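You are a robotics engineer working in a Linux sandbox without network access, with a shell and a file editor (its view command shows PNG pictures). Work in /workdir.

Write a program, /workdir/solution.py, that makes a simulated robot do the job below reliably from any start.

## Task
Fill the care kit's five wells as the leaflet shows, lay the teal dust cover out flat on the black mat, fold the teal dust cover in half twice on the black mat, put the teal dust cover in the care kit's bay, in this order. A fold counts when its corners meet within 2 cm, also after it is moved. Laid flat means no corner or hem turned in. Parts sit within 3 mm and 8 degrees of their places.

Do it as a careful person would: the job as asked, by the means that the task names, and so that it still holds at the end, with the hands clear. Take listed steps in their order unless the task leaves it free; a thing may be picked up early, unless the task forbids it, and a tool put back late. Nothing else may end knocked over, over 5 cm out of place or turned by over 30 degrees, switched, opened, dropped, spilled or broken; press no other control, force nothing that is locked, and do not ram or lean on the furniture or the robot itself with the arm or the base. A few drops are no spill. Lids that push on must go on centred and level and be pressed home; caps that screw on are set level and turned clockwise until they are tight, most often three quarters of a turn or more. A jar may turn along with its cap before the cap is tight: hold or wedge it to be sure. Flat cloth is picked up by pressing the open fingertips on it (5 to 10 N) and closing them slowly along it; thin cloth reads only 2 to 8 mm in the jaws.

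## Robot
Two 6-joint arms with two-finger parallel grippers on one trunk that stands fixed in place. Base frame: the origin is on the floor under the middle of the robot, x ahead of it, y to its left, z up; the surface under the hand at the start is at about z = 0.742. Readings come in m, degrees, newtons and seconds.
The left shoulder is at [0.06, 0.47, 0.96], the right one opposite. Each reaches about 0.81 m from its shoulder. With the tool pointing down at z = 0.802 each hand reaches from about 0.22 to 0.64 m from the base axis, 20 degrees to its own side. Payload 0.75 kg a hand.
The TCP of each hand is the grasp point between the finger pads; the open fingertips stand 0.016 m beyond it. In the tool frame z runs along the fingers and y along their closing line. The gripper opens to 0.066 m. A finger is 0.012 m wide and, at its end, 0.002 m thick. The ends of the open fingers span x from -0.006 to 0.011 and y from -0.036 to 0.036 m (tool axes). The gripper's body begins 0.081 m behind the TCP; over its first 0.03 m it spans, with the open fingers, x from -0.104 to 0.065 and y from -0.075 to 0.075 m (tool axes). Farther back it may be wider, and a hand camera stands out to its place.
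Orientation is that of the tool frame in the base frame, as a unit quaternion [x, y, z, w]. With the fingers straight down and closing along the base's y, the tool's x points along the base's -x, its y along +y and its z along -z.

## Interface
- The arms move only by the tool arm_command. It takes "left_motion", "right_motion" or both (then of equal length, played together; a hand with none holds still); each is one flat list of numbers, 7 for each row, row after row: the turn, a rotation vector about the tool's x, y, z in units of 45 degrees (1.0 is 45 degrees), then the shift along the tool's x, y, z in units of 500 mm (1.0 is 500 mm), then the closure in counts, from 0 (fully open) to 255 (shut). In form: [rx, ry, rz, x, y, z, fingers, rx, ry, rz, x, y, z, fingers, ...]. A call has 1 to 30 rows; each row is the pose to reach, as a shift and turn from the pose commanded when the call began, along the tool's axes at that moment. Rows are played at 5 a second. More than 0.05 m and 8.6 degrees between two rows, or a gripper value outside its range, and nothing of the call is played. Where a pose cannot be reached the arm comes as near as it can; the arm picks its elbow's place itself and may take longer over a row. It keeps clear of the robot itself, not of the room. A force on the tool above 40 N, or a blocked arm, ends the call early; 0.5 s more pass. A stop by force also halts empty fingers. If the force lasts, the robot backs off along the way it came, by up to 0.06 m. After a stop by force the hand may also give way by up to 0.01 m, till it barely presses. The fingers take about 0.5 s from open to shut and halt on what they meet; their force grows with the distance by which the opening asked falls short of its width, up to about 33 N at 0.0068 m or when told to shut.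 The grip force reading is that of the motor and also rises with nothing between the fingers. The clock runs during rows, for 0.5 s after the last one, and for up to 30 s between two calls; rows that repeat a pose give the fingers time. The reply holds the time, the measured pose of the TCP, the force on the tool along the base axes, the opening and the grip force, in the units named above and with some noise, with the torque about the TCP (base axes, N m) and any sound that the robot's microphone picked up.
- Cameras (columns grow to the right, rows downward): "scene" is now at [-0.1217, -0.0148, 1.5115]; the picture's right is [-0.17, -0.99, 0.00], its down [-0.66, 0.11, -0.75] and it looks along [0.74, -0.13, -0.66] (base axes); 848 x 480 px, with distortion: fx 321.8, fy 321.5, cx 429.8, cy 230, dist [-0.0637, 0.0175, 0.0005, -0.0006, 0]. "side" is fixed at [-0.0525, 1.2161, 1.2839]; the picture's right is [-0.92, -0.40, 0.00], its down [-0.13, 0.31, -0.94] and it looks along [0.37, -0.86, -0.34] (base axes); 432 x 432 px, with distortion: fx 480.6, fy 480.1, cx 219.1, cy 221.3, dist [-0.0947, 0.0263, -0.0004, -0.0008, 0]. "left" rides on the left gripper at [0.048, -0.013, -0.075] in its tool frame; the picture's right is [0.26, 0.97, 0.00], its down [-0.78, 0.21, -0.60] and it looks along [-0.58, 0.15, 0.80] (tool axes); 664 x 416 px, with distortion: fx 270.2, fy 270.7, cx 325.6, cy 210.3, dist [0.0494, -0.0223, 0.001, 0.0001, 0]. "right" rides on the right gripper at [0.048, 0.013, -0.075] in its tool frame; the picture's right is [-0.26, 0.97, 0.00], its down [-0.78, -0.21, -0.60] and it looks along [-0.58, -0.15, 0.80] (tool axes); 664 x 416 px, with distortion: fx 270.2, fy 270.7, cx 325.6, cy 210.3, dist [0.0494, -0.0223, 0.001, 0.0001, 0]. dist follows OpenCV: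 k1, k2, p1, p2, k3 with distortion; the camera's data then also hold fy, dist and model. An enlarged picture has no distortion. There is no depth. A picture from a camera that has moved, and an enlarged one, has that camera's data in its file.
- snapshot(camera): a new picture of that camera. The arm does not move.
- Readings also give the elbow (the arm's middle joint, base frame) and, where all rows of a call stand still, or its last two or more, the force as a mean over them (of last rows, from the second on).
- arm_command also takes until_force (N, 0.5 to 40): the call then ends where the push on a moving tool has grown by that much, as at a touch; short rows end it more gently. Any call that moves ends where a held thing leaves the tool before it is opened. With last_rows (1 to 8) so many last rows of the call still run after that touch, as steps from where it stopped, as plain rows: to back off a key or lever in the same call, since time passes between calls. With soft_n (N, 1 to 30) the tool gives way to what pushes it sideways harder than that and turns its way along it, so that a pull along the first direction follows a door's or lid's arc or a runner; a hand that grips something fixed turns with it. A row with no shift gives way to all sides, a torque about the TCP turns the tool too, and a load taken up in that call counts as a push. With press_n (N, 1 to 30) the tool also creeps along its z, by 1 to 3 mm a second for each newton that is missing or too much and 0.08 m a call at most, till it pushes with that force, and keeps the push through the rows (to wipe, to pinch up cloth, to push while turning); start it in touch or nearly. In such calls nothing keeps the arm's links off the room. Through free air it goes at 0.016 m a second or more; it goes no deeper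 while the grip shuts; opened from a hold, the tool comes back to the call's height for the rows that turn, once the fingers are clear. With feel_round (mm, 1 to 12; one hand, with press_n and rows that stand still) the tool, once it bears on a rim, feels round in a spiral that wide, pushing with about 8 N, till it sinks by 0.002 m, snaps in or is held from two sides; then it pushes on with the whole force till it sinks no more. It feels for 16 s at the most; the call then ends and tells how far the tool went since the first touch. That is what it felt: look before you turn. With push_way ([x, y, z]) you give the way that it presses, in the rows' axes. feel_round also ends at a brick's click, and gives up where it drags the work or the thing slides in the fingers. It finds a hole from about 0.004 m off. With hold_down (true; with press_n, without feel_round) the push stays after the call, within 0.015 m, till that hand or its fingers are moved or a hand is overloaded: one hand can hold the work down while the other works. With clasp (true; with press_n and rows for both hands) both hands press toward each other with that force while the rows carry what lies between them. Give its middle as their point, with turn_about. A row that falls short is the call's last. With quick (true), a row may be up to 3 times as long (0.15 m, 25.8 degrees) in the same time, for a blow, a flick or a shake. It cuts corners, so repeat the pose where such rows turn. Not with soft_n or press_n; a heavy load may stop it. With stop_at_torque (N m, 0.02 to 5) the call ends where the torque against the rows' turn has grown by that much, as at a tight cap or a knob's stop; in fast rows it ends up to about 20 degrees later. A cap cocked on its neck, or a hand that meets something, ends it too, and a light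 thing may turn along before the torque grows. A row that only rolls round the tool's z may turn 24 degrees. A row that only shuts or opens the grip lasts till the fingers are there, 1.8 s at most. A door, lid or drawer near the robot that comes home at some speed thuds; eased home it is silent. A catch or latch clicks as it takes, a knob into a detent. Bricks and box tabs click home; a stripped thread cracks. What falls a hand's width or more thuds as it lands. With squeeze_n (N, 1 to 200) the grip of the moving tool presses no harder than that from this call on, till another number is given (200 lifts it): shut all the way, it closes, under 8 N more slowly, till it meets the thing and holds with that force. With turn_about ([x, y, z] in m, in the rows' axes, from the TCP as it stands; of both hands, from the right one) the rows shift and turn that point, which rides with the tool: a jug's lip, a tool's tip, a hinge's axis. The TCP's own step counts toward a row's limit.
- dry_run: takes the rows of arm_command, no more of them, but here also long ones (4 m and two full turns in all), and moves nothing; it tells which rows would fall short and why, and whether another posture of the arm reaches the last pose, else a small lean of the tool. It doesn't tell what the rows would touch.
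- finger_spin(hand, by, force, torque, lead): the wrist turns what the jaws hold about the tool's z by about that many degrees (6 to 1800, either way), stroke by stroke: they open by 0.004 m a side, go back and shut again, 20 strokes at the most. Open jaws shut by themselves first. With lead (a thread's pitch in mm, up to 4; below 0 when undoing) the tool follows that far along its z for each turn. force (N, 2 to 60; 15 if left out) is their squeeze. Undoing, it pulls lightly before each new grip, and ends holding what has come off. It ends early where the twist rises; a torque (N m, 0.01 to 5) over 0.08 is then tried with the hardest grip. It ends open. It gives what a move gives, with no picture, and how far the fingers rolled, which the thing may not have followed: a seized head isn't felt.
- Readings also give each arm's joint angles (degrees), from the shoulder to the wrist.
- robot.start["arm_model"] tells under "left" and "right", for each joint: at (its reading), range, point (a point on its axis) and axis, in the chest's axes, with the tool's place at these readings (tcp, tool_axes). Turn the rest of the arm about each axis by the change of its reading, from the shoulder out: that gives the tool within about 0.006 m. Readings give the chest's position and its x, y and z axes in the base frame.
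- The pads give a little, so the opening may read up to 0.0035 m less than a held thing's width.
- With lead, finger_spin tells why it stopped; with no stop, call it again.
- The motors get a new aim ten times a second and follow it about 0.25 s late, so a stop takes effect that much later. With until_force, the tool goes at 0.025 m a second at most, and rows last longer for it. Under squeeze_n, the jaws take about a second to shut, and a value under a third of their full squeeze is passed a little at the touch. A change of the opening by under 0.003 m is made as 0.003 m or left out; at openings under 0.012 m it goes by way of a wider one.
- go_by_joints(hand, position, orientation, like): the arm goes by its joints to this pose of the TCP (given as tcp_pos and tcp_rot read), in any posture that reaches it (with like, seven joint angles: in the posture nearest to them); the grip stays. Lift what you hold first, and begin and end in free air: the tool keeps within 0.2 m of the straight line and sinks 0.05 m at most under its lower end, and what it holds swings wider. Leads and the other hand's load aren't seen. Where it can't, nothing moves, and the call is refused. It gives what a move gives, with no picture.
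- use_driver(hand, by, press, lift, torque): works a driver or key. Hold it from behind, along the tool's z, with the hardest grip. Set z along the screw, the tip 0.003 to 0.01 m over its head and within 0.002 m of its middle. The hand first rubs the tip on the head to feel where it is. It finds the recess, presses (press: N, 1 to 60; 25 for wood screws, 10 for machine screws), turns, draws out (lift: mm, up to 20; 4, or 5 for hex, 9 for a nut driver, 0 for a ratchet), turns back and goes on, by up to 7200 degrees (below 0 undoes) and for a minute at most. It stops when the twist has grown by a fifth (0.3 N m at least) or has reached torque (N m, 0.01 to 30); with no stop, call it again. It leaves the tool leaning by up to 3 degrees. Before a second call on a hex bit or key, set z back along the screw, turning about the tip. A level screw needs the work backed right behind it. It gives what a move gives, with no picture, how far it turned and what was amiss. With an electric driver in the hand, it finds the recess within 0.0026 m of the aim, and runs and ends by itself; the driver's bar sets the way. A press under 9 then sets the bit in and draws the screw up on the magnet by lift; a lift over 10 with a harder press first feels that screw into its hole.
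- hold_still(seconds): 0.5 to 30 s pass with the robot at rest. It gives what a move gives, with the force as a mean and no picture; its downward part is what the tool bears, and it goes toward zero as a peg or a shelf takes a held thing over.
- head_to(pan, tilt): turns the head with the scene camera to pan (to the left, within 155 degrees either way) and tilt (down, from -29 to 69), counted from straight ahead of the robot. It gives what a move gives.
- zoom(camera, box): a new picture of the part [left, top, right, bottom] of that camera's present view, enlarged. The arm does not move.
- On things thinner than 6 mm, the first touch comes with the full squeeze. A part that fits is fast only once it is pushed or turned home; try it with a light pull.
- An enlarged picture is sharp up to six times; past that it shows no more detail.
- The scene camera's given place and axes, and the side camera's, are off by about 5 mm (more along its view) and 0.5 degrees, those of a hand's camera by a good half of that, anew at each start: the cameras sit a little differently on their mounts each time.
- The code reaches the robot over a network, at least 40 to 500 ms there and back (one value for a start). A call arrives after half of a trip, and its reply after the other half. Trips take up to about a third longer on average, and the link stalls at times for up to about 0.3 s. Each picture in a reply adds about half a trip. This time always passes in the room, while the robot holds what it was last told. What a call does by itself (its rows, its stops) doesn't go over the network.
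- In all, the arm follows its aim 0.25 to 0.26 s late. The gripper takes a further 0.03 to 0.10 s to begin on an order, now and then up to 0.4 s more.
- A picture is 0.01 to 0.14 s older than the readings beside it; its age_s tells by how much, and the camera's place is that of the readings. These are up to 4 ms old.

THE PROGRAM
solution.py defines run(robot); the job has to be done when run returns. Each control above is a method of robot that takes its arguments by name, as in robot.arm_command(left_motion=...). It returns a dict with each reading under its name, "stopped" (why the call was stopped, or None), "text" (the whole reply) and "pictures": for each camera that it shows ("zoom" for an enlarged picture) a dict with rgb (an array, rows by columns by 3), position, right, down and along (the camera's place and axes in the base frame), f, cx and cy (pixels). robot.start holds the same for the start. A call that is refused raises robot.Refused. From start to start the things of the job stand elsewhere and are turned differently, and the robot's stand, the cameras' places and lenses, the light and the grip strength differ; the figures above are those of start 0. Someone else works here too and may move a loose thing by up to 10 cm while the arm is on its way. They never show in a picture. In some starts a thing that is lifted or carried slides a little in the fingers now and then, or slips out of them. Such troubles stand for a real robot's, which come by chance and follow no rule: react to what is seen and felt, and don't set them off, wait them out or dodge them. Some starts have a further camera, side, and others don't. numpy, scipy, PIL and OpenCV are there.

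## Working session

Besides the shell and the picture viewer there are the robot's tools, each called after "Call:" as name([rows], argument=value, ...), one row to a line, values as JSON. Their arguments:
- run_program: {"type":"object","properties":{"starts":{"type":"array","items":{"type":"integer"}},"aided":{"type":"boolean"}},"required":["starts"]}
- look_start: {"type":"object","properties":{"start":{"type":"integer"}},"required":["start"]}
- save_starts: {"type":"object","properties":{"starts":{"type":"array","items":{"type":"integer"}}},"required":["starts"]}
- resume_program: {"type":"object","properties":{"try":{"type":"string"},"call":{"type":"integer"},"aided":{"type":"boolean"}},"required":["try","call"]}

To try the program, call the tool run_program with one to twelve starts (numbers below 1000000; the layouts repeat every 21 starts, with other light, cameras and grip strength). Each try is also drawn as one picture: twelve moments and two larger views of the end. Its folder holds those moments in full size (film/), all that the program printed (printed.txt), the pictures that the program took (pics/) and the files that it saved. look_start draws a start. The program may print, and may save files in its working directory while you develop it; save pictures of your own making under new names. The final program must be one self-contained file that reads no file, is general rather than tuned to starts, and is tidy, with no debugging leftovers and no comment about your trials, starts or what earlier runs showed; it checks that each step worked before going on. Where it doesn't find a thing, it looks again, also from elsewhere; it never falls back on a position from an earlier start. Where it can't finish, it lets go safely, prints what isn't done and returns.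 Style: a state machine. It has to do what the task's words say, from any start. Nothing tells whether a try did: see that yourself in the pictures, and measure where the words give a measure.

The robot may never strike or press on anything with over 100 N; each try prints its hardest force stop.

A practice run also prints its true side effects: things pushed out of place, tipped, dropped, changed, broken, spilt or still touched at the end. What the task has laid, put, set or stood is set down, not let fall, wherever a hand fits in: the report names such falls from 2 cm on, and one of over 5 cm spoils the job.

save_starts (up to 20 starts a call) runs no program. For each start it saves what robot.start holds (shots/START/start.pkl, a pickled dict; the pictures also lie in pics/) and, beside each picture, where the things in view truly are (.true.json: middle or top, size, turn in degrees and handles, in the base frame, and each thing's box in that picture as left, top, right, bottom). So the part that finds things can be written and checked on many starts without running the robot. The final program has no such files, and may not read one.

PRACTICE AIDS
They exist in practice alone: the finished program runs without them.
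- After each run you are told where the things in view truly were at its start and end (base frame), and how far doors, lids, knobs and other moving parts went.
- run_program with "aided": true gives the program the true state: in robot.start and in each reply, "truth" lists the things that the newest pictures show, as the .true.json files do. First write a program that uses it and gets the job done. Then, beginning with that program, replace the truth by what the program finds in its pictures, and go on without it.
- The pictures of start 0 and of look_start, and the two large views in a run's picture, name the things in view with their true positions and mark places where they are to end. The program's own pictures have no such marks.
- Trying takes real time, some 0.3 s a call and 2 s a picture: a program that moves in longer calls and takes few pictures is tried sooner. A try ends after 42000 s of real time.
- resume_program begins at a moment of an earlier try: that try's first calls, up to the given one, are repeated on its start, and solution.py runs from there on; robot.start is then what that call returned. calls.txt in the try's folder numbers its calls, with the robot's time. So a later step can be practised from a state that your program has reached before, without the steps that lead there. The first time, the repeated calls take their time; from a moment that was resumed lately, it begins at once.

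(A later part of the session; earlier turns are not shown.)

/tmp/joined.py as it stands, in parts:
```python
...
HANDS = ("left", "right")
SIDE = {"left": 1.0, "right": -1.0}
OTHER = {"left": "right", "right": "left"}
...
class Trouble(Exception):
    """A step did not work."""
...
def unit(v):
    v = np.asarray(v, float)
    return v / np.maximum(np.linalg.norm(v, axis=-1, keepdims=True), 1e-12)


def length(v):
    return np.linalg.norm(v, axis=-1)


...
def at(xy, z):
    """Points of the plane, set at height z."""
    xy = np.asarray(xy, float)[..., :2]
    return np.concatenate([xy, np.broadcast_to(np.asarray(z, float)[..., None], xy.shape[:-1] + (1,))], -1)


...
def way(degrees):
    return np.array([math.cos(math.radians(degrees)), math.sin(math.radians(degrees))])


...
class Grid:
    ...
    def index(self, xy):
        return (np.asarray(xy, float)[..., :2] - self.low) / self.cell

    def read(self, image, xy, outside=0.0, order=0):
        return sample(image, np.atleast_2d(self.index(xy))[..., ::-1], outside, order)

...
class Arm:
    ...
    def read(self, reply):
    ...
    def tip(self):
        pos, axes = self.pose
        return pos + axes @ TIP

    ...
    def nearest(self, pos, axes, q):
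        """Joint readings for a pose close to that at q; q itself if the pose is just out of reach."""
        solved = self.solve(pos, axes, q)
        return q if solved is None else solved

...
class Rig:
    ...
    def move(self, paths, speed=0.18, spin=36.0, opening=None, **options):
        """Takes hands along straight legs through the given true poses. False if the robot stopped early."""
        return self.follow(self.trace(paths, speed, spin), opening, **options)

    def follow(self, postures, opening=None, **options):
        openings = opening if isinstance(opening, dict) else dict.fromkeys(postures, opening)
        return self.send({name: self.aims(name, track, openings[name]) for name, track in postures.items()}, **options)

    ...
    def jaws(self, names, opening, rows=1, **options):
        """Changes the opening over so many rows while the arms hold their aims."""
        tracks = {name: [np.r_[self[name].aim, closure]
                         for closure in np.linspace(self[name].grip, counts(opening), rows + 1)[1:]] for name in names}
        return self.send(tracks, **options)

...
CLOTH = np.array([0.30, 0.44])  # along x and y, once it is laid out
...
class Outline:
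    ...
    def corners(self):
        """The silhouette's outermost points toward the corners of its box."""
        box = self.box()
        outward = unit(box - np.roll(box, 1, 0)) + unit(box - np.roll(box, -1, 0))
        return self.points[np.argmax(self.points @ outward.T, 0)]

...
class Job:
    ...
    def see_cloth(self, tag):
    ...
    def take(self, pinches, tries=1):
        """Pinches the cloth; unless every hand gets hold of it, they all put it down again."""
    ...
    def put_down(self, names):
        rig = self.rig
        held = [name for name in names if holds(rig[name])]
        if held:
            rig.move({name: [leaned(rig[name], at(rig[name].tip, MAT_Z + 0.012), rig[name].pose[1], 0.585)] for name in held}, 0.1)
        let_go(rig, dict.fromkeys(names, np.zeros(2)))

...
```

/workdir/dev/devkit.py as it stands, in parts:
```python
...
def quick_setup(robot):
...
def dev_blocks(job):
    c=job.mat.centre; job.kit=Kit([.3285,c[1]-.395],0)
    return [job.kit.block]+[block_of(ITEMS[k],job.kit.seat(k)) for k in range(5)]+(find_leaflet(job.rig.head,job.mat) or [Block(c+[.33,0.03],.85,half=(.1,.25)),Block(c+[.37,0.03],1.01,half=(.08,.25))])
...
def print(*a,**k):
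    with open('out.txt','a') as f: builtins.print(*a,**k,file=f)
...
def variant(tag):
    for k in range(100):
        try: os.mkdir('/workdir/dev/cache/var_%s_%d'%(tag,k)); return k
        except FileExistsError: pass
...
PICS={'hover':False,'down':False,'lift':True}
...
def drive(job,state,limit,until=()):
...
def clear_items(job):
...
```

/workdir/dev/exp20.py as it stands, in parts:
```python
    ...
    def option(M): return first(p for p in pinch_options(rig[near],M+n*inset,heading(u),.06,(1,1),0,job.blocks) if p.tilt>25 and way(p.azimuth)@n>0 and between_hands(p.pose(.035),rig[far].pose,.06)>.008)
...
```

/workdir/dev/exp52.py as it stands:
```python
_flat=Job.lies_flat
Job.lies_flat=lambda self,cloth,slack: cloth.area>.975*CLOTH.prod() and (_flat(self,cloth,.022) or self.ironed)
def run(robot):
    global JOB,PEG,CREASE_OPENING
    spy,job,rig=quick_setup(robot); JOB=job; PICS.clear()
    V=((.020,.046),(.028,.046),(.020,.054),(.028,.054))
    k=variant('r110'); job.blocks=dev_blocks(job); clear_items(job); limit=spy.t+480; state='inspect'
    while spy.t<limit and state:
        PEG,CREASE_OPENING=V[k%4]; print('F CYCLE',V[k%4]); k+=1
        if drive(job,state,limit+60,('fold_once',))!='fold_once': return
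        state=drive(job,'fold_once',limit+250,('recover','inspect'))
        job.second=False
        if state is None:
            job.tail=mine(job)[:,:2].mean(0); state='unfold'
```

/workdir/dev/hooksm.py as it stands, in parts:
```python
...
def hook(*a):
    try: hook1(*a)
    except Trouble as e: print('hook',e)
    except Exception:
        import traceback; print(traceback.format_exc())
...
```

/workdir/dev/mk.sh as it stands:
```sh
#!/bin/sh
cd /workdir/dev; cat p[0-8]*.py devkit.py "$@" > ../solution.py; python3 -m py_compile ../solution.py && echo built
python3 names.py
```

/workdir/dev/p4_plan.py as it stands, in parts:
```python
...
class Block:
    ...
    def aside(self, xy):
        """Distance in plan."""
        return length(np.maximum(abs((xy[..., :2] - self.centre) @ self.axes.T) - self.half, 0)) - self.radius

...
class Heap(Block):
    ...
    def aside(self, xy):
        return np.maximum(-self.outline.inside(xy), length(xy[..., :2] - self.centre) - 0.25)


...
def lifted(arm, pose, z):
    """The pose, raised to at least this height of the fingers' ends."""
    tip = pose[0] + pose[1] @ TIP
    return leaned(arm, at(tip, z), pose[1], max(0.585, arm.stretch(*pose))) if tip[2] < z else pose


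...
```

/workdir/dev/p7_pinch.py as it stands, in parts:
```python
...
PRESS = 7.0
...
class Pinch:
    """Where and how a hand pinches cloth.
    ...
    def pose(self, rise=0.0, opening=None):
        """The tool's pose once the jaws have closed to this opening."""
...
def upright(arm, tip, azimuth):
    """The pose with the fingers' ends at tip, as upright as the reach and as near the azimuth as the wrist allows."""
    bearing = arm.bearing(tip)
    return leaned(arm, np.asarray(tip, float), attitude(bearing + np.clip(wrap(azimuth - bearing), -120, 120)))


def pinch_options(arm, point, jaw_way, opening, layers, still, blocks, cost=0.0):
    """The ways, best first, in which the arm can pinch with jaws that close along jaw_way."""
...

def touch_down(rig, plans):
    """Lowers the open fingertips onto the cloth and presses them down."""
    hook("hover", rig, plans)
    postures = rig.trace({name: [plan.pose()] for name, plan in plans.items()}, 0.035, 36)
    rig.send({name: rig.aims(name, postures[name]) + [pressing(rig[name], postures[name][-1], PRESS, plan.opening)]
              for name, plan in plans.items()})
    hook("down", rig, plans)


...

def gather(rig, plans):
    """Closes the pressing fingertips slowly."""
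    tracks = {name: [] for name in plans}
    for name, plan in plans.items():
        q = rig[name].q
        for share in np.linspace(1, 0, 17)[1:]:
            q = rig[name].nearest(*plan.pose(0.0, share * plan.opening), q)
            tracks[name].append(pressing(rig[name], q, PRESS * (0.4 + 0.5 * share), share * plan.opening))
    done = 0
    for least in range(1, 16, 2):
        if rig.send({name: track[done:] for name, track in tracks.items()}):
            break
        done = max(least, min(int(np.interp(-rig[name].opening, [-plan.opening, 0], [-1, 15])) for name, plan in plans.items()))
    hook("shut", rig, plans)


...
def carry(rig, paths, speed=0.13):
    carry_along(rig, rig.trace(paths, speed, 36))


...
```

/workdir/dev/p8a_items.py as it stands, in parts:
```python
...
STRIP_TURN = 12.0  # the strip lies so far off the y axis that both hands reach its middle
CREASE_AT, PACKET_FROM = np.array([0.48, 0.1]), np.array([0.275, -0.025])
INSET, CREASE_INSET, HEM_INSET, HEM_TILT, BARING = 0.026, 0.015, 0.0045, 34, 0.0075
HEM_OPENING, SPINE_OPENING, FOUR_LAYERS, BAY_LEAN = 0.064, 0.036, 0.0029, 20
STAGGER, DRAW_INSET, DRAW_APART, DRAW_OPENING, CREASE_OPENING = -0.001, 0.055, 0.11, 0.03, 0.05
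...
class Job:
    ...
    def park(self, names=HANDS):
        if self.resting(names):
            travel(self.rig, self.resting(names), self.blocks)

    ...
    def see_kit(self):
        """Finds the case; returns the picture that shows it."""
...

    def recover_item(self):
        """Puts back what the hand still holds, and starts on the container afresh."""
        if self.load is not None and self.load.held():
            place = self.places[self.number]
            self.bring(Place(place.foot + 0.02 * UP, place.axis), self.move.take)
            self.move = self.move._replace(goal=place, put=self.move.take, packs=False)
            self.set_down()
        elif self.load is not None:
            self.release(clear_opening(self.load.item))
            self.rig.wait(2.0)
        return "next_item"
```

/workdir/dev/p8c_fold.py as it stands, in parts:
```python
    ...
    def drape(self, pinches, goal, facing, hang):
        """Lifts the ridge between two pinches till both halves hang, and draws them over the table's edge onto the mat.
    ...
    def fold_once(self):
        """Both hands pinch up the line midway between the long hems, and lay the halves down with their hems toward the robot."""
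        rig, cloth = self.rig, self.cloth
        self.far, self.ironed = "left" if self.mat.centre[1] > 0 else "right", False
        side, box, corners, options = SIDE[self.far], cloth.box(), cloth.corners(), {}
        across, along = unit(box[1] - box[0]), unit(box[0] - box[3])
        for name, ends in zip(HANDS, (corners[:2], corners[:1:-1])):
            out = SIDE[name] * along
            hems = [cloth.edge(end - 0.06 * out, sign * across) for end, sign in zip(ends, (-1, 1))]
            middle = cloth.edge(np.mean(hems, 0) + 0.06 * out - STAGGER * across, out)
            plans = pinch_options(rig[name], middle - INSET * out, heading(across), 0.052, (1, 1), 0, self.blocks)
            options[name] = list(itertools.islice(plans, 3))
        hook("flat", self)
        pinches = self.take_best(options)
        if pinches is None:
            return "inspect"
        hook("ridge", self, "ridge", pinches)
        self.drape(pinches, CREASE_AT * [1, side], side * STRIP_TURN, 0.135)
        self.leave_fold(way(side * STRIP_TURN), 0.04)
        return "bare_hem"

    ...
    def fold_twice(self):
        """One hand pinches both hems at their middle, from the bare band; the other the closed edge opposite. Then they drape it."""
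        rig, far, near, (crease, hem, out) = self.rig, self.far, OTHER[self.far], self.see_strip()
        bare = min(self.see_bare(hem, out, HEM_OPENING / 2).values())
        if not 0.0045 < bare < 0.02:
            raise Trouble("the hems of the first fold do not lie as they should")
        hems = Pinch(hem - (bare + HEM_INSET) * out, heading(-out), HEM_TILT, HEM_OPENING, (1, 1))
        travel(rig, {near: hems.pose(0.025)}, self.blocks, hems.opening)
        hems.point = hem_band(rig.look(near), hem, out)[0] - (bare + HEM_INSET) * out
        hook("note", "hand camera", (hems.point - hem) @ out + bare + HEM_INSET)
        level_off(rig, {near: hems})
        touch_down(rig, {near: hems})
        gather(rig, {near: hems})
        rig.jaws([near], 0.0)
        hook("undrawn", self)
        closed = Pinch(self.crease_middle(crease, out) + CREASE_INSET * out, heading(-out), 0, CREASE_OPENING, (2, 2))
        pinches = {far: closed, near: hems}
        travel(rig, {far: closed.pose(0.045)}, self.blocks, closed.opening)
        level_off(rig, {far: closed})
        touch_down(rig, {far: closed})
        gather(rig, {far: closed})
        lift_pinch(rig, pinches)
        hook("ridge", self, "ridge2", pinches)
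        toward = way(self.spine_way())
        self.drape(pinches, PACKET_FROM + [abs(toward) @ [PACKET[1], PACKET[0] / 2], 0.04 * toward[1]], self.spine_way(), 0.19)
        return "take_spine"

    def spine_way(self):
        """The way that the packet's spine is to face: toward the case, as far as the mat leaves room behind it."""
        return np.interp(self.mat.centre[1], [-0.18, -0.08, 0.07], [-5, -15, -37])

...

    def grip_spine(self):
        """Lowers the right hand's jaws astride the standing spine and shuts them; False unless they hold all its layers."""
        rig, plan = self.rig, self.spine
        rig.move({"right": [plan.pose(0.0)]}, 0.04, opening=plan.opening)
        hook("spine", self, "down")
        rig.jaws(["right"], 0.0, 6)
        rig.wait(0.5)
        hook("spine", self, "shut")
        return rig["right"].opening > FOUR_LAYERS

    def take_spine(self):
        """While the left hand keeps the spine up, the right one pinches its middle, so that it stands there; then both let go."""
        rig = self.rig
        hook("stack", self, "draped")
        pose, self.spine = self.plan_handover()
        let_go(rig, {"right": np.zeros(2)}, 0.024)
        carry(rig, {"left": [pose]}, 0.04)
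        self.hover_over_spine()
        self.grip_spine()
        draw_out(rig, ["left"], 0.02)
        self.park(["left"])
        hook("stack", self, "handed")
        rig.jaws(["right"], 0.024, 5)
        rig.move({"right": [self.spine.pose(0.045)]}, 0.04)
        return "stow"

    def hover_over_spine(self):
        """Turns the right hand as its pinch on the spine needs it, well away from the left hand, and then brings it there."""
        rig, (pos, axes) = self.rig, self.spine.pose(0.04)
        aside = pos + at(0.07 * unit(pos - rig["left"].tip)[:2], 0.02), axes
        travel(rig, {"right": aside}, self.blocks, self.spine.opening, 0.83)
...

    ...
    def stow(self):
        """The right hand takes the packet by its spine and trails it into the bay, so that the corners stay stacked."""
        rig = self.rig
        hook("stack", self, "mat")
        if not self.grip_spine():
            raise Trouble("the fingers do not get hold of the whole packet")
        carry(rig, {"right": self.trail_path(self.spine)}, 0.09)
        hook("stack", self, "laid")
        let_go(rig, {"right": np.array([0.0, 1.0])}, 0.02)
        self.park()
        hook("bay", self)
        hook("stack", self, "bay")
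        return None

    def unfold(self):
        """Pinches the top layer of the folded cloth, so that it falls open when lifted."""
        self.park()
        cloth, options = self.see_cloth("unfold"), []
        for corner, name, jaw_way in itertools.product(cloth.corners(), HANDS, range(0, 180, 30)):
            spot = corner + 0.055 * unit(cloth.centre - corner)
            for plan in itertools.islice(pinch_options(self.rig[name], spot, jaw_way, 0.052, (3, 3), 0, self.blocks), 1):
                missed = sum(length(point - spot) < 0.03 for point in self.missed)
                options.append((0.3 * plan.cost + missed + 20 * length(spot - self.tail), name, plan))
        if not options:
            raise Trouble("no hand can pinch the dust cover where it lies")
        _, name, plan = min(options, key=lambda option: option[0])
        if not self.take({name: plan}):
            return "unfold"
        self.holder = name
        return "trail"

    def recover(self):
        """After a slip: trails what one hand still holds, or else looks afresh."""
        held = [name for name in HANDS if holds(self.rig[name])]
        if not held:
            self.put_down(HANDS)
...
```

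View /workdir/pics/a.png

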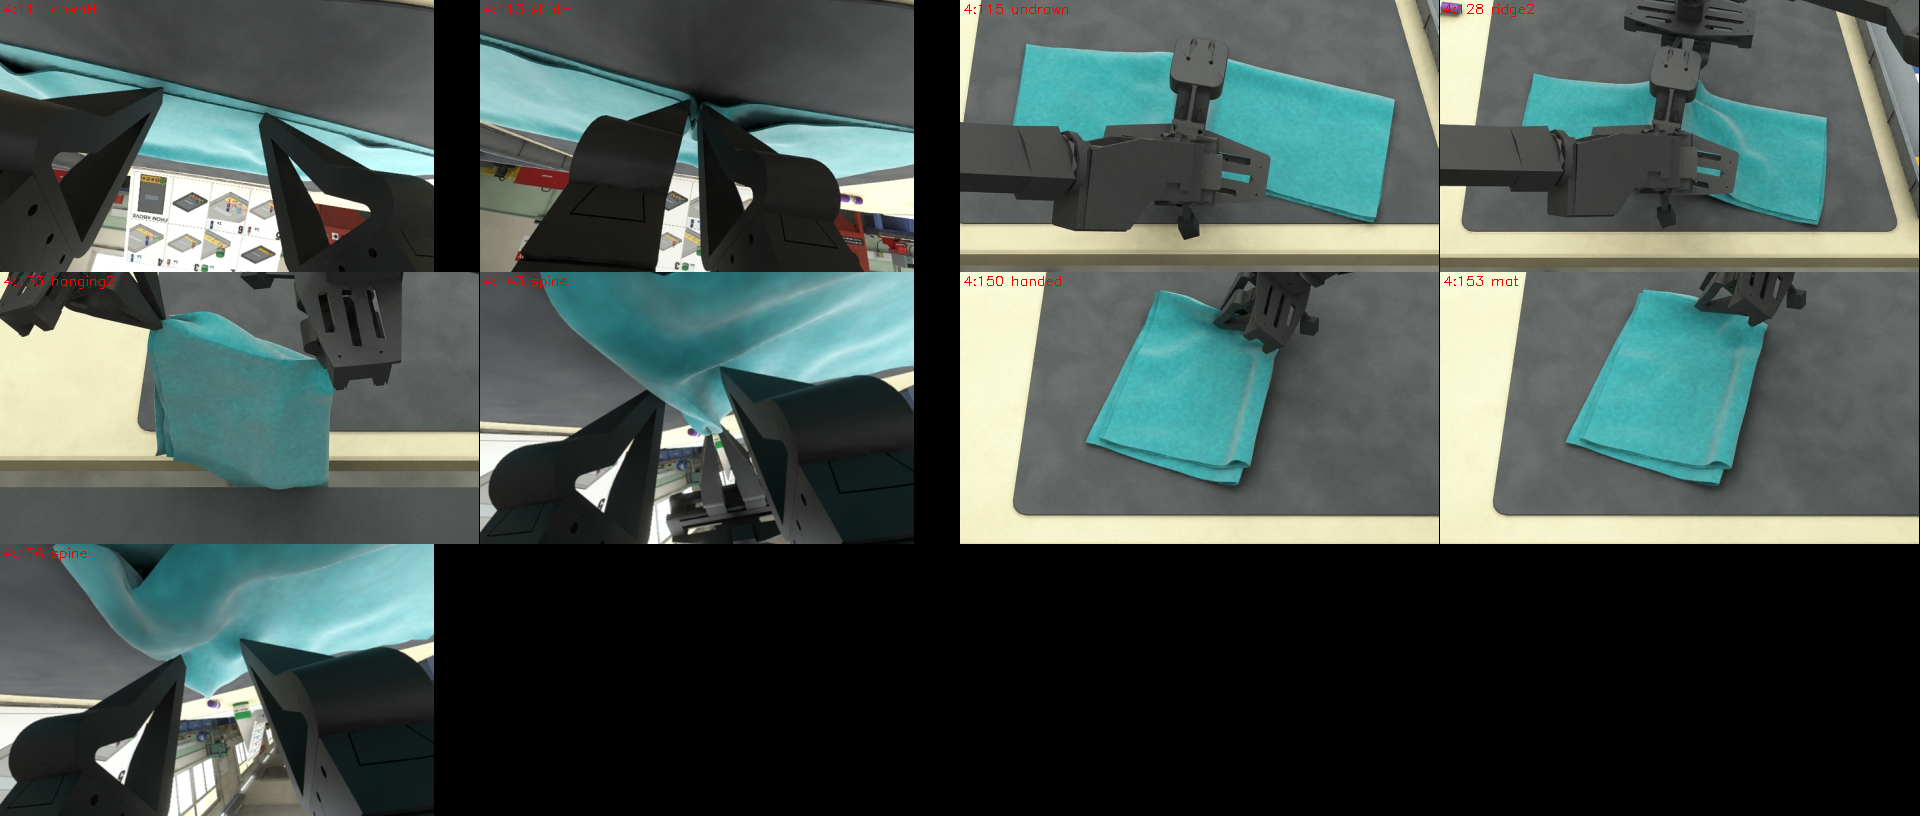

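```bash
cd /workdir/dev
python3 - <<'E'
s=open('p8c_fold.py').read()
a=s.index('    def grip_spine'); b=s.index('    def take_spine')
s=s[:a]+'''    def grip_spine(self, plan):
        """Lowers the right hand's jaws astride the raised spine and shuts them; False unless they hold all its layers."""
        rig = self.rig
        rig.move({"right": [plan.pose(0.04)]}, 0.06, opening=plan.opening)
        rig.move({"right": [plan.pose(0.002)]}, 0.04)
        hook("spine", self, "down")
        for opening in np.linspace(plan.opening, 0.0, 3)[1:]:
            rig.follow({"right": [rig["right"].q] + [rig["right"].nearest(*plan.pose(0.002, width), rig["right"].q)
                                                     for width in np.linspace(rig["right"].opening, opening, 5)[1:]]}, opening)
        rig.jaws(["right"], 0.0)
        hook("spine", self, "shut")
        return rig["right"].opening > FOUR_LAYERS

'''+s[b:]
s=s.replace('''        self.hover_over_spine()
        self.grip_spine()
''','''        self.hover_over_spine()
        self.grip_spine(self.spine)
''')
s=s.replace('''        if not self.grip_spine():
            raise Trouble("the fingers do not get hold of the whole packet")
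''','''        out, spine = way(self.spine_way()), self.spine
        inner = int(np.sign(way(spine.azimuth - 90) @ out))
        for reach in (0.011, 0.017):
            if self.grip_spine(Pinch(spine.point + reach * out, spine.azimuth, spine.tilt, 0.06, (0, 4)[::inner], inner * reach / 0.03)):
                break
            rig.jaws(["right"], 0.024, 5)
        else:
            raise Trouble("the fingers do not get hold of the whole packet")
''')
a=s.index('    def unfold'); b=s.index('    def recover')
s=s[:a]+'''    def unfold(self):
        """Pinches the top layer of the folded cloth near its loose corners, so that it falls open when lifted."""
        self.put_down([name for name in HANDS if self.rig[name].tip[2] < 1.0])
        self.park()
        cloth, options = self.see_cloth("unfold"), []
        blocks = [block for block in self.blocks if block is not self.kit.block or block.aside(cloth.centre) > 0]
        for corner, name, jaw_way in itertools.product(cloth.corners(), HANDS, range(0, 180, 30)):
            spot = corner + 0.06 * unit(cloth.centre - corner)
            for plan in itertools.islice(pinch_options(self.rig[name], spot, jaw_way, 0.05, (3, 3), 0, blocks), 1):
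                missed = sum(length(point - spot) < 0.03 for point in self.missed)
                options.append((0.3 * plan.cost + missed + 20 * length(spot - self.tail), name, plan))
        if not options:
            raise Trouble("no hand can pinch the dust cover where it lies")
        _, name, plan = min(options, key=lambda option: option[0])
        if not self.take({name: plan}, 2):
            return "unfold"
        self.holder = name
        carry(self.rig, {name: [upright(self.rig[name], at(plan.point, 1.05), plan.azimuth)]}, 0.15)
        return "trail"

'''+s[b:]
s=s.replace('''        self.drape(pinches, CREASE_AT * [1, side], side * STRIP_TURN, 0.135)
''','''        self.drape(pinches, CREASE_AT * [1, side], side * STRIP_TURN, 0.135)
        self.tail = CREASE_AT * [1, side] - 0.15 * way(side * STRIP_TURN)
''').replace('''        return "take_spine"
''','''        self.tail = rig[near].tip[:2] - 0.19 * toward
        return "take_spine"
''').replace('''        hook("stack", self, "laid")
''','''        hook("stack", self, "laid")
        self.tail = self.kit.bay + [0.07 * SIDE[OTHER[self.far]], 0.1]
''').replace("gather(rig, {near: hems})","gather(rig, {near: hems}, HEM_PRESS)").replace("touch_down(rig, {near: hems})","touch_down(rig, {near: hems}, HEM_PRESS)")
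s=s.replace("if not 0.0045 < bare < 0.02","if not 0.004 < bare < 0.02")
open('p8c_fold.py','w').write(s)
s=open('p7_pinch.py').read()
s=s.replace("def touch_down(rig, plans):","def touch_down(rig, plans, force=PRESS):").replace("postures[name][-1], PRESS, plan.opening)","postures[name][-1], force, plan.opening)").replace("def gather(rig, plans):","def gather(rig, plans, force=PRESS):").replace("q, PRESS * (0.4 + 0.5 * share)","q, force * (0.4 + 0.5 * share)")
open('p7_pinch.py','w').write(s)
s=open('p8a_items.py').read()
s=s.replace("0.0045, 34, 0.0075","0.0045, 34, 0.0068").replace("HEM_OPENING, SPINE","HEM_PRESS = 10.0\nHEM_OPENING, SPINE")
open('p8a_items.py','w').write(s)
open('exp56.py','w').write('''_flat=Job.lies_flat
Job.lies_flat=lambda self,cloth,slack: cloth.area>.975*CLOTH.prod() and (_flat(self,cloth,.022) or self.ironed)
def run(robot):
    global JOB,HEM_PRESS,HEM_OPENING
    spy,job,rig=quick_setup(robot); JOB=job; PICS.clear()
    V=((7,.064),(11,.064),(11,.056))
    k=variant('r119'); job.blocks=dev_blocks(job); clear_items(job); limit=spy.t+620; state='inspect'; job.tail=job.mat.centre
    while spy.t<limit and state:
        HEM_PRESS,HEM_OPENING=V[k%3]; print('F CYCLE',V[k%3]); k+=1
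        if drive(job,state,limit,('fold_once',))!='fold_once': return
        state=drive(job,'fold_once',limit+300,('recover','inspect'))
        job.second=False
        if state!='inspect': state='unfold'
''')
E
grep -n "class Kit" -A32 p5_items.py | grep -n "block" ; grep -n "self.blocks" p8a_items.py; grep -n "class Block" -A22 p4_plan.py
```

```text
8:160-        self.block = Block(self.place([0.1535, 0.0]), RIM_Z, half=(0.188, 0.12), turn=turn)
22:        self.blocks = []
80:            travel(self.rig, self.resting(names), self.blocks)
142:        self.blocks = self.around(None) + [self.kit.block]
157:            self.blocks = self.around(None) + [self.kit.block]
169:            travel(rig, {name: goal, **self.resting([OTHER[name]])}, self.blocks, FULL_OPENING)
222:        self.blocks = self.around(None) + [self.kit.block]
223:        travel(rig, {name: hover, **self.resting([OTHER[name]])}, self.blocks, opening, 0.87)
341:                self.blocks = self.around(None) + [self.kit.block]
24:class Block:
25-    """Something that stands on the table: a rounded rectangle in plan, up to a height."""
26-
27-    def __init__(self, centre, top, radius=0.0, half=(0.0, 0.0), turn=0.0):
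28-        self.centre, self.top, self.radius, self.half = np.array(centre[:2], float), top, radius, np.array(half, float)
29-        self.axes = np.array([way(turn), way(turn + 90)])
30-
31-    def aside(self, xy):
32-        """Distance in plan."""
33-        return length(np.maximum(abs((xy[..., :2] - self.centre) @ self.axes.T) - self.half, 0)) - self.radius
34-
35-    def gap(self, points):
36-        aside, above = self.aside(points), points[..., 2] - self.top
37-        return np.hypot(np.maximum(aside, 0), np.maximum(above, 0)) + np.minimum(np.maximum(aside, above), 0)
38-
39-
40-class Heap(Block):
41-    """Crumpled cloth, within its silhouette."""
42-
43-    def __init__(self, outline):
44-        super().__init__(outline.centre, MAT_Z + 0.075)
45-        self.outline = outline
46-
```

```bash
cd /workdir/dev; python3 - <<'E'
s=open('p8c_fold.py').read()
s=s.replace('''        self.put_down([name for name in HANDS if self.rig[name].tip[2] < 1.0])
''','').replace("if block is not self.kit.block or block.aside(cloth.centre) > 0]","if block.aside(cloth.centre) > 0]")
s=s.replace('''    def unfold(self):''','''    def leave_cloth(self):
        """After a fold that has gone wrong."""
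        self.put_down(HANDS)
        return "unfold"

    def unfold(self):''').replace('''        hook("stack", self, "mat")
''','''        hook("stack", self, "mat")
        self.see_kit()
''')
open('p8c_fold.py','w').write(s)
s=open('exp56.py').read()
s=s.replace("if state!='inspect': state='unfold'","if state!='inspect': state='unfold' if state is None else 'leave_cloth'")
open('exp56.py','w').write(s)
E
python3 mock52.py "[0,1,2,4]" "" | grep -v "^\["; ./mk.sh hooksm.py exp56.py
```

```text
===== 0 0.12 [0.4804 0.1259]
   fold_once t35 g35 b100 l str 0.467 q5 0.70 ln 3 r str 0.585 q5 0.96 ln 10
   bare_hem t55 g59 b70 l str 0.468 q5 0.80 ln 1 r str 0.581 q5 1.05 ln 12
   fold_twice t112 g20 b21 l str 0.583 q5 0.85 ln 23 r str 0.580 q5 0.13 ln 34
   leans [array([22., -3.]), array([ 1., 32.])]
   ('handover', 20, 52.99865563469905, 34)
   take_spine t139 g21 b15 l str 0.588 q5 0.82 ln 32 r str 0.490 q5 0.17 ln 34
   stow t158 g35 b100 l str 0.408 q5 1.55 ln 0 r str 0.579 q5 0.33 ln 35
===== 1 0.07 [0.4834 0.0737]
   fold_once t34 g70 b100 l str 0.492 q5 0.74 ln 1 r str 0.587 q5 0.98 ln 12
   bare_hem t55 g59 b69 l str 0.473 q5 0.84 ln 1 r str 0.585 q5 1.09 ln 12
   fold_twice t111 g20 b17 l str 0.583 q5 0.82 ln 25 r str 0.584 q5 0.16 ln 34
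   leans [array([24., -3.]), array([ 1., 32.])]
   ('handover', 20, 53.00272236939668, 34)
   take_spine t138 g30 b16 l str 0.586 q5 0.80 ln 34 r str 0.496 q5 0.20 ln 34
   stow t158 g35 b100 l str 0.412 q5 1.57 ln 0 r str 0.575 q5 0.35 ln 35
===== 2 -0.18 [ 0.4753 -0.1775]
   fold_once t35 g45 b100 l str 0.585 q5 0.61 ln 23 r str 0.453 q5 0.72 ln 4
   bare_hem t56 g59 b69 l str 0.584 q5 1.06 ln 23 r str 0.471 q5 0.81 ln 1
   fold_twice t112 g20 b17 l str 0.583 q5 0.54 ln 35 r str 0.583 q5 1.06 ln 7
   leans [array([  1., -32.]), array([-1.,  0.])]
   ('handover', 5, 84.6572105492348, 40)
   take_spine t146 g32 b21 l str 0.565 q5 0.85 ln 39 r str 0.585 q5 0.69 ln 40
   stow t169 g25 b100 l str 0.411 q5 1.52 ln 0 r str 0.566 q5 0.70 ln 40
===== 4 -0.08 [ 0.4824 -0.0839]
   fold_once t34 g55 b100 l str 0.586 q5 0.95 ln 10 r str 0.485 q5 0.70 ln 3
   bare_hem t55 g59 b70 l str 0.585 q5 1.05 ln 12 r str 0.467 q5 0.80 ln 1
   fold_twice t111 g20 b6 l str 0.584 q5 0.66 ln 35 r str 0.584 q5 1.05 ln 5
   leans [array([  2., -33.]), array([-1.,  0.])]
   ('handover', 5, 75.31264948385581, 34)
   take_spine t145 g39 b8 l str 0.584 q5 1.03 ln 40 r str 0.577 q5 0.59 ln 34
   stow t167 g35 b100 l str 0.409 q5 1.55 ln 0 r str 0.565 q5 0.61 ln 35
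built
undefined []
```

Call:
run_program(starts=[0,1,2,3,4,5,7,8,10,11,12,13], aided=true)

```text
start 0: the program ran to its end; ended at 659 s after 289 calls; force stops 1, the hardest at 47 N; side effects: kit cover is still touched; picture: runs/119_start0/film.png
truly, at the start (base frame, m): small grease tub middle [0.309, 0.429, 0.764], turned 64.0 degrees; oil dropper bottle middle [0.455, 0.404, 0.789], turned -153.0 degrees; spare tap tube middle [0.472, 0.466, 0.784], turned -106.0 degrees; push grease gun middle [0.605, 0.455, 0.789], turned 47.0 degrees; fuse vial middle [0.557, 0.459, 0.768], turned -100.0 degrees; teal dust cover middle [0.506, 0.051, 0.767], its own corners [[0.529, 0.1, 0.743], [0.612, 0.043, 0.744], [0.464, 0.088, 0.779], [0.361, 0.024, 0.743]], 18% lying open; black mat top [0.48, 0.12, 0.742], turned -90.0 degrees; care kit's bay top [0.515, -0.275, 0.744], turned -90.0 degrees; care kit case middle [0.482, -0.275, 0.757], turned -90.0 degrees
truly, at the end (base frame, m): small grease tub middle [0.326, 0.593, 0.764], turned 68.0 degrees; oil dropper bottle middle [0.455, 0.579, 0.789], turned -144.0 degrees; spare tap tube middle [0.48, 0.639, 0.751], turned 161.0 degrees; push grease gun middle [0.603, 0.625, 0.754], turned 8.0 degrees; fuse vial middle [0.561, 0.551, 0.748], turned -174.0 degrees; teal dust cover middle [0.435, -0.127, 0.799], its own corners [[0.348, 0.1, 0.78], [0.491, -0.093, 0.745], [0.508, -0.328, 0.959], [0.466, -0.148, 0.743]], 27% lying open; black mat top [0.48, 0.12, 0.742], turned -90.0 degrees; care kit's bay top [0.515, -0.276, 0.744], turned -90.0 degrees; care kit case middle [0.482, -0.276, 0.757], turned -90.0 degrees

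start 1: the program ran to its end; ended at 716 s after 339 calls; force stops 0; side effects: none; picture: runs/119_start1/film.png
truly, at the start (base frame, m): small grease tub middle [0.551, 0.331, 0.765], turned -171.0 degrees; oil dropper bottle middle [0.507, 0.396, 0.789], turned 150.0 degrees; spare tap tube middle [0.313, 0.494, 0.784], turned -66.0 degrees; push grease gun middle [0.388, 0.386, 0.789], turned -175.0 degrees; fuse vial middle [0.573, 0.502, 0.768], turned -5.0 degrees; teal dust cover middle [0.497, 0.06, 0.762], its own corners [[0.512, 0.115, 0.743], [0.608, 0.097, 0.743], [0.414, 0.062, 0.754], [0.345, 0.026, 0.743]], 21% lying open; black mat top [0.48, 0.07, 0.742], turned -90.0 degrees; care kit's bay top [0.515, -0.325, 0.744], turned -90.0 degrees; care kit case middle [0.482, -0.325, 0.757], turned -90.0 degrees
truly, at the end (base frame, m): small grease tub middle [0.547, 0.545, 0.764], turned -137.0 degrees; oil dropper bottle middle [0.505, 0.534, 0.789], turned 139.0 degrees; spare tap tube middle [0.313, 0.494, 0.784], turned -66.0 degrees; push grease gun middle [0.382, 0.567, 0.754], turned -178.0 degrees; fuse vial middle [0.599, 0.535, 0.748], turned -36.0 degrees; teal dust cover middle [0.495, -0.333, 0.749], its own corners [[0.414, -0.243, 0.757], [0.407, -0.244, 0.755], [0.398, -0.246, 0.747], [0.402, -0.247, 0.745]], 25% lying open; black mat top [0.48, 0.07, 0.742], turned -90.0 degrees; care kit's bay top [0.516, -0.328, 0.744], turned -90.0 degrees; care kit case middle [0.483, -0.328, 0.757], turned -90.0 degrees

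start 2: the program ran to its end; ended at 653 s after 228 calls; force stops 0; side effects: kit cover is still touched; picture: runs/119_start2/film.png
truly, at the start (base frame, m): small grease tub middle [0.314, 0.096, 0.764], turned -86.0 degrees; oil dropper bottle middle [0.376, 0.255, 0.789], turned -178.0 degrees; spare tap tube middle [0.378, 0.164, 0.784], turned -102.0 degrees; push grease gun middle [0.469, 0.33, 0.789], turned 18.0 degrees; fuse vial middle [0.549, 0.128, 0.768], turned 152.0 degrees; teal dust cover middle [0.489, -0.123, 0.767], its own corners [[0.524, -0.077, 0.743], [0.592, -0.155, 0.743], [0.504, -0.099, 0.806], [0.324, -0.089, 0.743]], 21% lying open; black mat top [0.48, -0.18, 0.742], turned -90.0 degrees; care kit's bay top [0.515, -0.575, 0.744], turned -90.0 degrees; care kit case middle [0.482, -0.575, 0.757], turned -90.0 degrees; care kit leaflet middle [0.801, -0.129, 0.873], turned -92.0 degrees
truly, at the end (base frame, m): small grease tub middle [0.332, 0.293, 0.764], turned -104.0 degrees; oil dropper bottle middle [0.373, 0.299, 0.789], turned -150.0 degrees; spare tap tube middle [0.404, 0.281, 0.751], turned 113.0 degrees; push grease gun middle [0.469, 0.33, 0.789], turned 18.0 degrees; fuse vial middle [0.509, 0.213, 0.748], turned 171.0 degrees; teal dust cover middle [0.476, -0.276, 0.785], its own corners [[0.422, -0.15, 0.776], [0.398, -0.134, 0.76], [0.526, -0.232, 0.768], [0.513, -0.432, 0.95]], 32% lying open; black mat top [0.48, -0.18, 0.742], turned -90.0 degrees; care kit's bay top [0.515, -0.575, 0.744], turned -90.0 degrees; care kit case middle [0.482, -0.575, 0.757], turned -90.0 degrees; care kit leaflet middle [0.801, -0.129, 0.873], turned -92.0 degrees

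start 3: the program ran to its end; ended at 770 s after 363 calls; force stops 0; side effects: none; picture: runs/119_start3/film.png
truly, at the start (base frame, m): small grease tub middle [0.44, 0.466, 0.764], turned 74.0 degrees; oil dropper bottle middle [0.327, 0.223, 0.789], turned 61.0 degrees; spare tap tube middle [0.359, 0.294, 0.784], turned -77.0 degrees; push grease gun middle [0.532, 0.251, 0.789], turned 36.0 degrees; fuse vial middle [0.407, 0.275, 0.768], turned -98.0 degrees; teal dust cover middle [0.46, -0.152, 0.767], its own corners [[0.502, -0.112, 0.743], [0.579, -0.156, 0.743], [0.43, -0.1, 0.767], [0.304, -0.143, 0.743]], 20% lying open; black mat top [0.48, -0.08, 0.742], turned -90.0 degrees; care kit's bay top [0.515, -0.475, 0.744], turned -90.0 degrees
truly, at the end (base frame, m): small grease tub middle [0.44, 0.466, 0.764], turned 74.0 degrees; oil dropper bottle middle [0.335, 0.435, 0.757], turned -5.0 degrees; spare tap tube middle [0.366, 0.405, 0.751], turned -13.0 degrees; push grease gun middle [0.525, 0.415, 0.754], turned 11.0 degrees; fuse vial middle [0.409, 0.346, 0.748], turned 178.0 degrees; teal dust cover middle [0.486, -0.488, 0.749], its own corners [[0.543, -0.371, 0.747], [0.537, -0.373, 0.745], [0.529, -0.372, 0.753], [0.529, -0.372, 0.75]], 26% lying open; black mat top [0.48, -0.08, 0.742], turned -90.0 degrees; care kit's bay top [0.516, -0.478, 0.744], turned -90.0 degrees; care kit case middle [0.483, -0.478, 0.757], turned -90.0 degrees

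start 4: the program ran to its end; ended at 668 s after 256 calls; force stops 1, the hardest at 49 N; side effects: none; picture: runs/119_start4/film.png
truly, at the start (base frame, m): small grease tub middle [0.618, 0.352, 0.764], turned -72.0 degrees; oil dropper bottle middle [0.356, 0.219, 0.789], turned 28.0 degrees; spare tap tube middle [0.398, 0.281, 0.784], turned -112.0 degrees; push grease gun middle [0.501, 0.252, 0.789], turned -107.0 degrees; fuse vial middle [0.628, 0.201, 0.768], turned 5.0 degrees; teal dust cover middle [0.516, -0.122, 0.766], its own corners [[0.553, -0.078, 0.743], [0.619, -0.152, 0.745], [0.474, -0.091, 0.777], [0.375, -0.097, 0.743]], 18% lying open; black mat top [0.48, -0.08, 0.742], turned -90.0 degrees; care kit's bay top [0.515, -0.475, 0.744], turned -90.0 degrees
truly, at the end (base frame, m): small grease tub middle [0.616, 0.418, 0.764], turned -76.0 degrees; oil dropper bottle middle [0.354, 0.376, 0.789], turned 38.0 degrees; spare tap tube middle [0.401, 0.225, 0.751], turned 135.0 degrees; push grease gun middle [0.538, 0.271, 0.754], turned -59.0 degrees; fuse vial middle [0.622, 0.366, 0.748], turned 2.0 degrees; teal dust cover middle [0.464, -0.085, 0.746], its own corners [[0.572, 0.165, 0.755], [0.525, -0.062, 0.745], [0.263, -0.276, 0.746], [0.546, -0.242, 0.753]], 51% lying open; black mat top [0.48, -0.08, 0.742], turned -90.0 degrees; care kit's bay top [0.517, -0.479, 0.744], turned -90.0 degrees; care kit case middle [0.484, -0.479, 0.757], turned -90.0 degrees; care kit leaflet middle [0.805, -0.076, 0.873], turned -93.0 degrees

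start 5: the program ran to its end; ended at 657 s after 299 calls; force stops 0; side effects: kit cover is still touched; picture: runs/119_start5/film.png
truly, at the start (base frame, m): small grease tub middle [0.421, 0.277, 0.764], turned -158.0 degrees; oil dropper bottle middle [0.341, 0.247, 0.789], turned -169.0 degrees; spare tap tube middle [0.401, 0.357, 0.784], turned -85.0 degrees; push grease gun middle [0.429, 0.191, 0.789], turned 27.0 degrees; fuse vial middle [0.29, 0.202, 0.768], turned -23.0 degrees; teal dust cover middle [0.522, -0.07, 0.766], its own corners [[0.559, -0.017, 0.743], [0.627, -0.089, 0.743], [0.496, -0.043, 0.797], [0.359, -0.088, 0.743]], 21% lying open; black mat top [0.48, -0.08, 0.742], turned -90.0 degrees; care kit's bay top [0.515, -0.475, 0.744], turned -90.0 degrees; care kit case middle [0.482, -0.475, 0.757], turned -90.0 degrees
truly, at the end (base frame, m): small grease tub middle [0.421, 0.416, 0.764], turned -143.0 degrees; oil dropper bottle middle [0.343, 0.371, 0.789], turned -173.0 degrees; spare tap tube middle [0.389, 0.38, 0.784], turned -65.0 degrees; push grease gun middle [0.431, 0.369, 0.789], turned 28.0 degrees; fuse vial middle [0.295, 0.249, 0.748], turned -6.0 degrees; teal dust cover middle [0.328, -0.127, 0.837], its own corners [[0.276, -0.081, 0.747], [0.355, 0.111, 0.756], [0.241, -0.279, 0.768], [0.283, -0.247, 1.049]], 19% lying open; black mat top [0.48, -0.08, 0.742], turned -90.0 degrees; care kit's bay top [0.515, -0.475, 0.744], turned -90.0 degrees; care kit case middle [0.482, -0.475, 0.757], turned -90.0 degrees

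start 7: the program ran to its end; ended at 663 s after 269 calls; force stops 0; side effects: kit cover is still touched; picture: runs/119_start7/film.png
truly, at the start (base frame, m): small grease tub middle [0.591, 0.244, 0.764], turned 158.0 degrees; oil dropper bottle middle [0.414, 0.217, 0.789], turned 64.0 degrees; spare tap tube middle [0.351, 0.285, 0.784], turned -68.0 degrees; push grease gun middle [0.313, 0.41, 0.789], turned -29.0 degrees; fuse vial middle [0.497, 0.24, 0.768], turned -158.0 degrees; teal dust cover middle [0.519, -0.112, 0.766], its own corners [[0.556, -0.065, 0.743], [0.642, -0.102, 0.743], [0.504, -0.048, 0.783], [0.359, -0.099, 0.743]], 20% lying open; black mat top [0.48, -0.08, 0.742], turned -90.0 degrees; care kit's bay top [0.515, -0.475, 0.744], turned -90.0 degrees
truly, at the end (base frame, m): small grease tub middle [0.587, 0.394, 0.764], turned 171.0 degrees; oil dropper bottle middle [0.416, 0.433, 0.757], turned -6.0 degrees; spare tap tube middle [0.37, 0.403, 0.75], turned -20.0 degrees; push grease gun middle [0.312, 0.412, 0.789], turned -26.0 degrees; fuse vial middle [0.508, 0.29, 0.748], turned 172.0 degrees; teal dust cover middle [0.515, -0.25, 0.825], its own corners [[0.422, -0.109, 0.786], [0.494, -0.258, 0.748], [0.469, -0.358, 0.93], [0.536, -0.183, 0.754]], 16% lying open; black mat top [0.48, -0.08, 0.742], turned -90.0 degrees; care kit's bay top [0.515, -0.475, 0.744], turned -90.0 degrees; care kit case middle [0.482, -0.475, 0.757], turned -90.0 degrees; care kit leaflet middle [0.842, -0.039, 0.873], turned -101.0 degrees

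start 8: the program ran to its end; ended at 690 s after 318 calls; force stops 1, the hardest at 40 N; side effects: kit cover is still touched; picture: runs/119_start8/film.png
truly, at the start (base frame, m): small grease tub middle [0.52, 0.424, 0.764], turned 115.0 degrees; oil dropper bottle middle [0.527, 0.607, 0.789], turned 139.0 degrees; spare tap tube middle [0.408, 0.506, 0.784], turned -101.0 degrees; push grease gun middle [0.63, 0.427, 0.789], turned -6.0 degrees; fuse vial middle [0.553, 0.512, 0.768], turned 47.0 degrees; teal dust cover middle [0.485, 0.129, 0.768], its own corners [[0.519, 0.183, 0.743], [0.6, 0.113, 0.743], [0.461, 0.187, 0.775], [0.324, 0.165, 0.743]], 23% lying open; black mat top [0.48, 0.12, 0.742], turned -90.0 degrees; care kit's bay top [0.515, -0.275, 0.744], turned -90.0 degrees; care kit case middle [0.482, -0.275, 0.757], turned -90.0 degrees
truly, at the end (base frame, m): small grease tub middle [0.517, 0.597, 0.764], turned 88.0 degrees; oil dropper bottle middle [0.531, 0.635, 0.789], turned 131.0 degrees; spare tap tube middle [0.4, 0.593, 0.75], turned 40.0 degrees; push grease gun middle [0.619, 0.622, 0.754], turned 10.0 degrees; fuse vial middle [0.558, 0.588, 0.748], turned -176.0 degrees; teal dust cover middle [0.432, 0.045, 0.75], its own corners [[0.308, 0.019, 0.746], [0.335, 0.147, 0.743], [0.302, 0.098, 0.747], [0.315, 0.034, 0.748]], 29% lying open; black mat top [0.48, 0.12, 0.742], turned -90.0 degrees; care kit's bay top [0.515, -0.275, 0.744], turned -90.0 degrees; care kit case middle [0.482, -0.275, 0.757], turned -90.0 degrees

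start 10: the program ran to its end; ended at 671 s after 284 calls; force stops 0; side effects: kit taps on the floor; picture: runs/119_start10/film.png
truly, at the start (base frame, m): small grease tub middle [0.395, 0.421, 0.764], turned -59.0 degrees; oil dropper bottle middle [0.548, 0.208, 0.789], turned -84.0 degrees; spare tap tube middle [0.321, 0.266, 0.784], turned -54.0 degrees; push grease gun middle [0.402, 0.249, 0.789], turned 126.0 degrees; fuse vial middle [0.3, 0.203, 0.768], turned -14.0 degrees; teal dust cover middle [0.534, -0.094, 0.767], its own corners [[0.539, -0.053, 0.748], [0.649, -0.088, 0.743], [0.49, -0.056, 0.779], [0.368, -0.116, 0.743]], 20% lying open; black mat top [0.48, -0.08, 0.742], turned -90.0 degrees; care kit's bay top [0.515, -0.475, 0.744], turned -90.0 degrees; care kit case middle [0.482, -0.475, 0.757], turned -90.0 degrees
truly, at the end (base frame, m): small grease tub middle [0.395, 0.424, 0.764], turned -58.0 degrees; oil dropper bottle middle [0.553, 0.374, 0.789], turned -95.0 degrees; spare tap tube middle [0.199, 0.522, 0.011], turned 134.0 degrees; push grease gun middle [0.444, 0.397, 0.754], turned 143.0 degrees; fuse vial middle [0.326, 0.335, 0.748], turned -12.0 degrees; teal dust cover middle [0.473, -0.06, 0.744], its own corners [[0.334, 0.167, 0.747], [0.636, 0.114, 0.766], [0.597, -0.279, 0.772], [0.32, -0.266, 0.743]], 94% lying open; black mat top [0.48, -0.08, 0.742], turned -90.0 degrees; care kit's bay top [0.515, -0.476, 0.744], turned -90.0 degrees; care kit leaflet middle [0.803, 0.103, 0.873], turned -87.0 degrees; care kit case middle [0.482, -0.476, 0.757], turned -90.0 degrees

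start 11: the program ran to its end; ended at 656 s after 284 calls; force stops 0; side effects: none; picture: runs/119_start11/film.png
truly, at the start (base frame, m): small grease tub middle [0.707, 0.328, 0.764], turned -119.0 degrees; oil dropper bottle middle [0.485, 0.231, 0.789], turned -80.0 degrees; spare tap tube middle [0.289, 0.318, 0.784], turned -93.0 degrees; push grease gun middle [0.511, 0.304, 0.789], turned 8.0 degrees; fuse vial middle [0.359, 0.369, 0.768], turned -63.0 degrees; teal dust cover middle [0.508, -0.102, 0.765], its own corners [[0.541, -0.051, 0.743], [0.619, -0.117, 0.745], [0.497, -0.064, 0.794], [0.35, -0.084, 0.743]], 20% lying open; black mat top [0.48, -0.08, 0.742], turned -90.0 degrees; care kit's bay top [0.515, -0.475, 0.744], turned -90.0 degrees
truly, at the end (base frame, m): small grease tub middle [0.711, 0.348, 0.764], turned -126.0 degrees; oil dropper bottle middle [0.483, 0.372, 0.789], turned -83.0 degrees; spare tap tube middle [0.288, 0.37, 0.751], turned 171.0 degrees; push grease gun middle [0.551, 0.417, 0.754], turned 173.0 degrees; fuse vial middle [0.359, 0.369, 0.768], turned -63.0 degrees; teal dust cover middle [0.478, -0.097, 0.747], its own corners [[0.363, -0.321, 0.745], [0.59, -0.288, 0.743], [0.604, 0.092, 0.775], [0.331, 0.112, 0.756]], 80% lying open; black mat top [0.48, -0.08, 0.742], turned -90.0 degrees; care kit's bay top [0.515, -0.475, 0.744], turned -90.0 degrees; care kit case middle [0.482, -0.475, 0.757], turned -90.0 degrees

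start 12: the program ran to its end; ended at 696 s after 267 calls; force stops 0; side effects: kit cover is still touched; picture: runs/119_start12/film.png
truly, at the start (base frame, m): small grease tub middle [0.497, 0.286, 0.764], turned -96.0 degrees; oil dropper bottle middle [0.426, 0.233, 0.789], turned -78.0 degrees; spare tap tube middle [0.369, 0.347, 0.784], turned -106.0 degrees; push grease gun middle [0.641, 0.233, 0.789], turned -95.0 degrees; fuse vial middle [0.444, 0.296, 0.768], turned 12.0 degrees; teal dust cover middle [0.49, -0.142, 0.766], its own corners [[0.509, -0.081, 0.743], [0.598, -0.139, 0.743], [0.477, -0.097, 0.805], [0.331, -0.162, 0.743]], 20% lying open; black mat top [0.48, -0.08, 0.742], turned -90.0 degrees; care kit's bay top [0.515, -0.475, 0.744], turned -90.0 degrees; care kit case middle [0.482, -0.475, 0.757], turned -90.0 degrees
truly, at the end (base frame, m): small grease tub middle [0.497, 0.391, 0.764], turned -90.0 degrees; oil dropper bottle middle [0.425, 0.37, 0.789], turned -83.0 degrees; spare tap tube middle [0.369, 0.347, 0.784], turned -106.0 degrees; push grease gun middle [0.69, 0.37, 0.753], turned -46.0 degrees; fuse vial middle [0.466, 0.358, 0.748], turned -179.0 degrees; teal dust cover middle [0.429, -0.01, 0.751], its own corners [[0.34, 0.029, 0.743], [0.329, 0.062, 0.744], [0.337, 0.094, 0.746], [0.355, 0.089, 0.748]], 25% lying open; black mat top [0.48, -0.08, 0.742], turned -90.0 degrees; care kit's bay top [0.515, -0.475, 0.744], turned -90.0 degrees; care kit leaflet middle [0.801, -0.114, 0.873], turned -88.0 degrees; care kit case middle [0.482, -0.475, 0.757], turned -90.0 degrees

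start 13: the program ran to its end; ended at 669 s after 300 calls; force stops 0; side effects: none; picture: runs/119_start13/film.png
truly, at the start (base frame, m): small grease tub middle [0.448, 0.451, 0.764], turned -99.0 degrees; oil dropper bottle middle [0.595, 0.437, 0.789], turned -134.0 degrees; spare tap tube middle [0.376, 0.465, 0.784], turned -88.0 degrees; push grease gun middle [0.296, 0.527, 0.789], turned -120.0 degrees; fuse vial middle [0.546, 0.397, 0.768], turned -160.0 degrees; teal dust cover middle [0.494, 0.182, 0.765], its own corners [[0.528, 0.222, 0.743], [0.587, 0.145, 0.747], [0.503, 0.224, 0.805], [0.339, 0.209, 0.743]], 19% lying open; black mat top [0.48, 0.12, 0.742], turned -90.0 degrees; care kit's bay top [0.515, -0.275, 0.744], turned -90.0 degrees; care kit case middle [0.482, -0.275, 0.757], turned -90.0 degrees
truly, at the end (base frame, m): small grease tub middle [0.446, 0.592, 0.764], turned -68.0 degrees; oil dropper bottle middle [0.592, 0.578, 0.789], turned -133.0 degrees; spare tap tube middle [0.39, 0.607, 0.751], turned -50.0 degrees; push grease gun middle [0.274, 0.64, 0.754], turned -22.0 degrees; fuse vial middle [0.719, 0.585, 0.748], turned -152.0 degrees; teal dust cover middle [0.447, 0.11, 0.744], its own corners [[0.598, 0.328, 0.751], [0.298, 0.317, 0.755], [0.292, -0.112, 0.743], [0.602, -0.089, 0.764]], 96% lying open; black mat top [0.48, 0.12, 0.742], turned -90.0 degrees; care kit's bay top [0.515, -0.277, 0.744], turned -90.0 degrees; care kit case middle [0.482, -0.277, 0.757], turned -90.0 degrees; care kit leaflet middle [0.825, 0.293, 0.873], turned -77.0 degrees
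```

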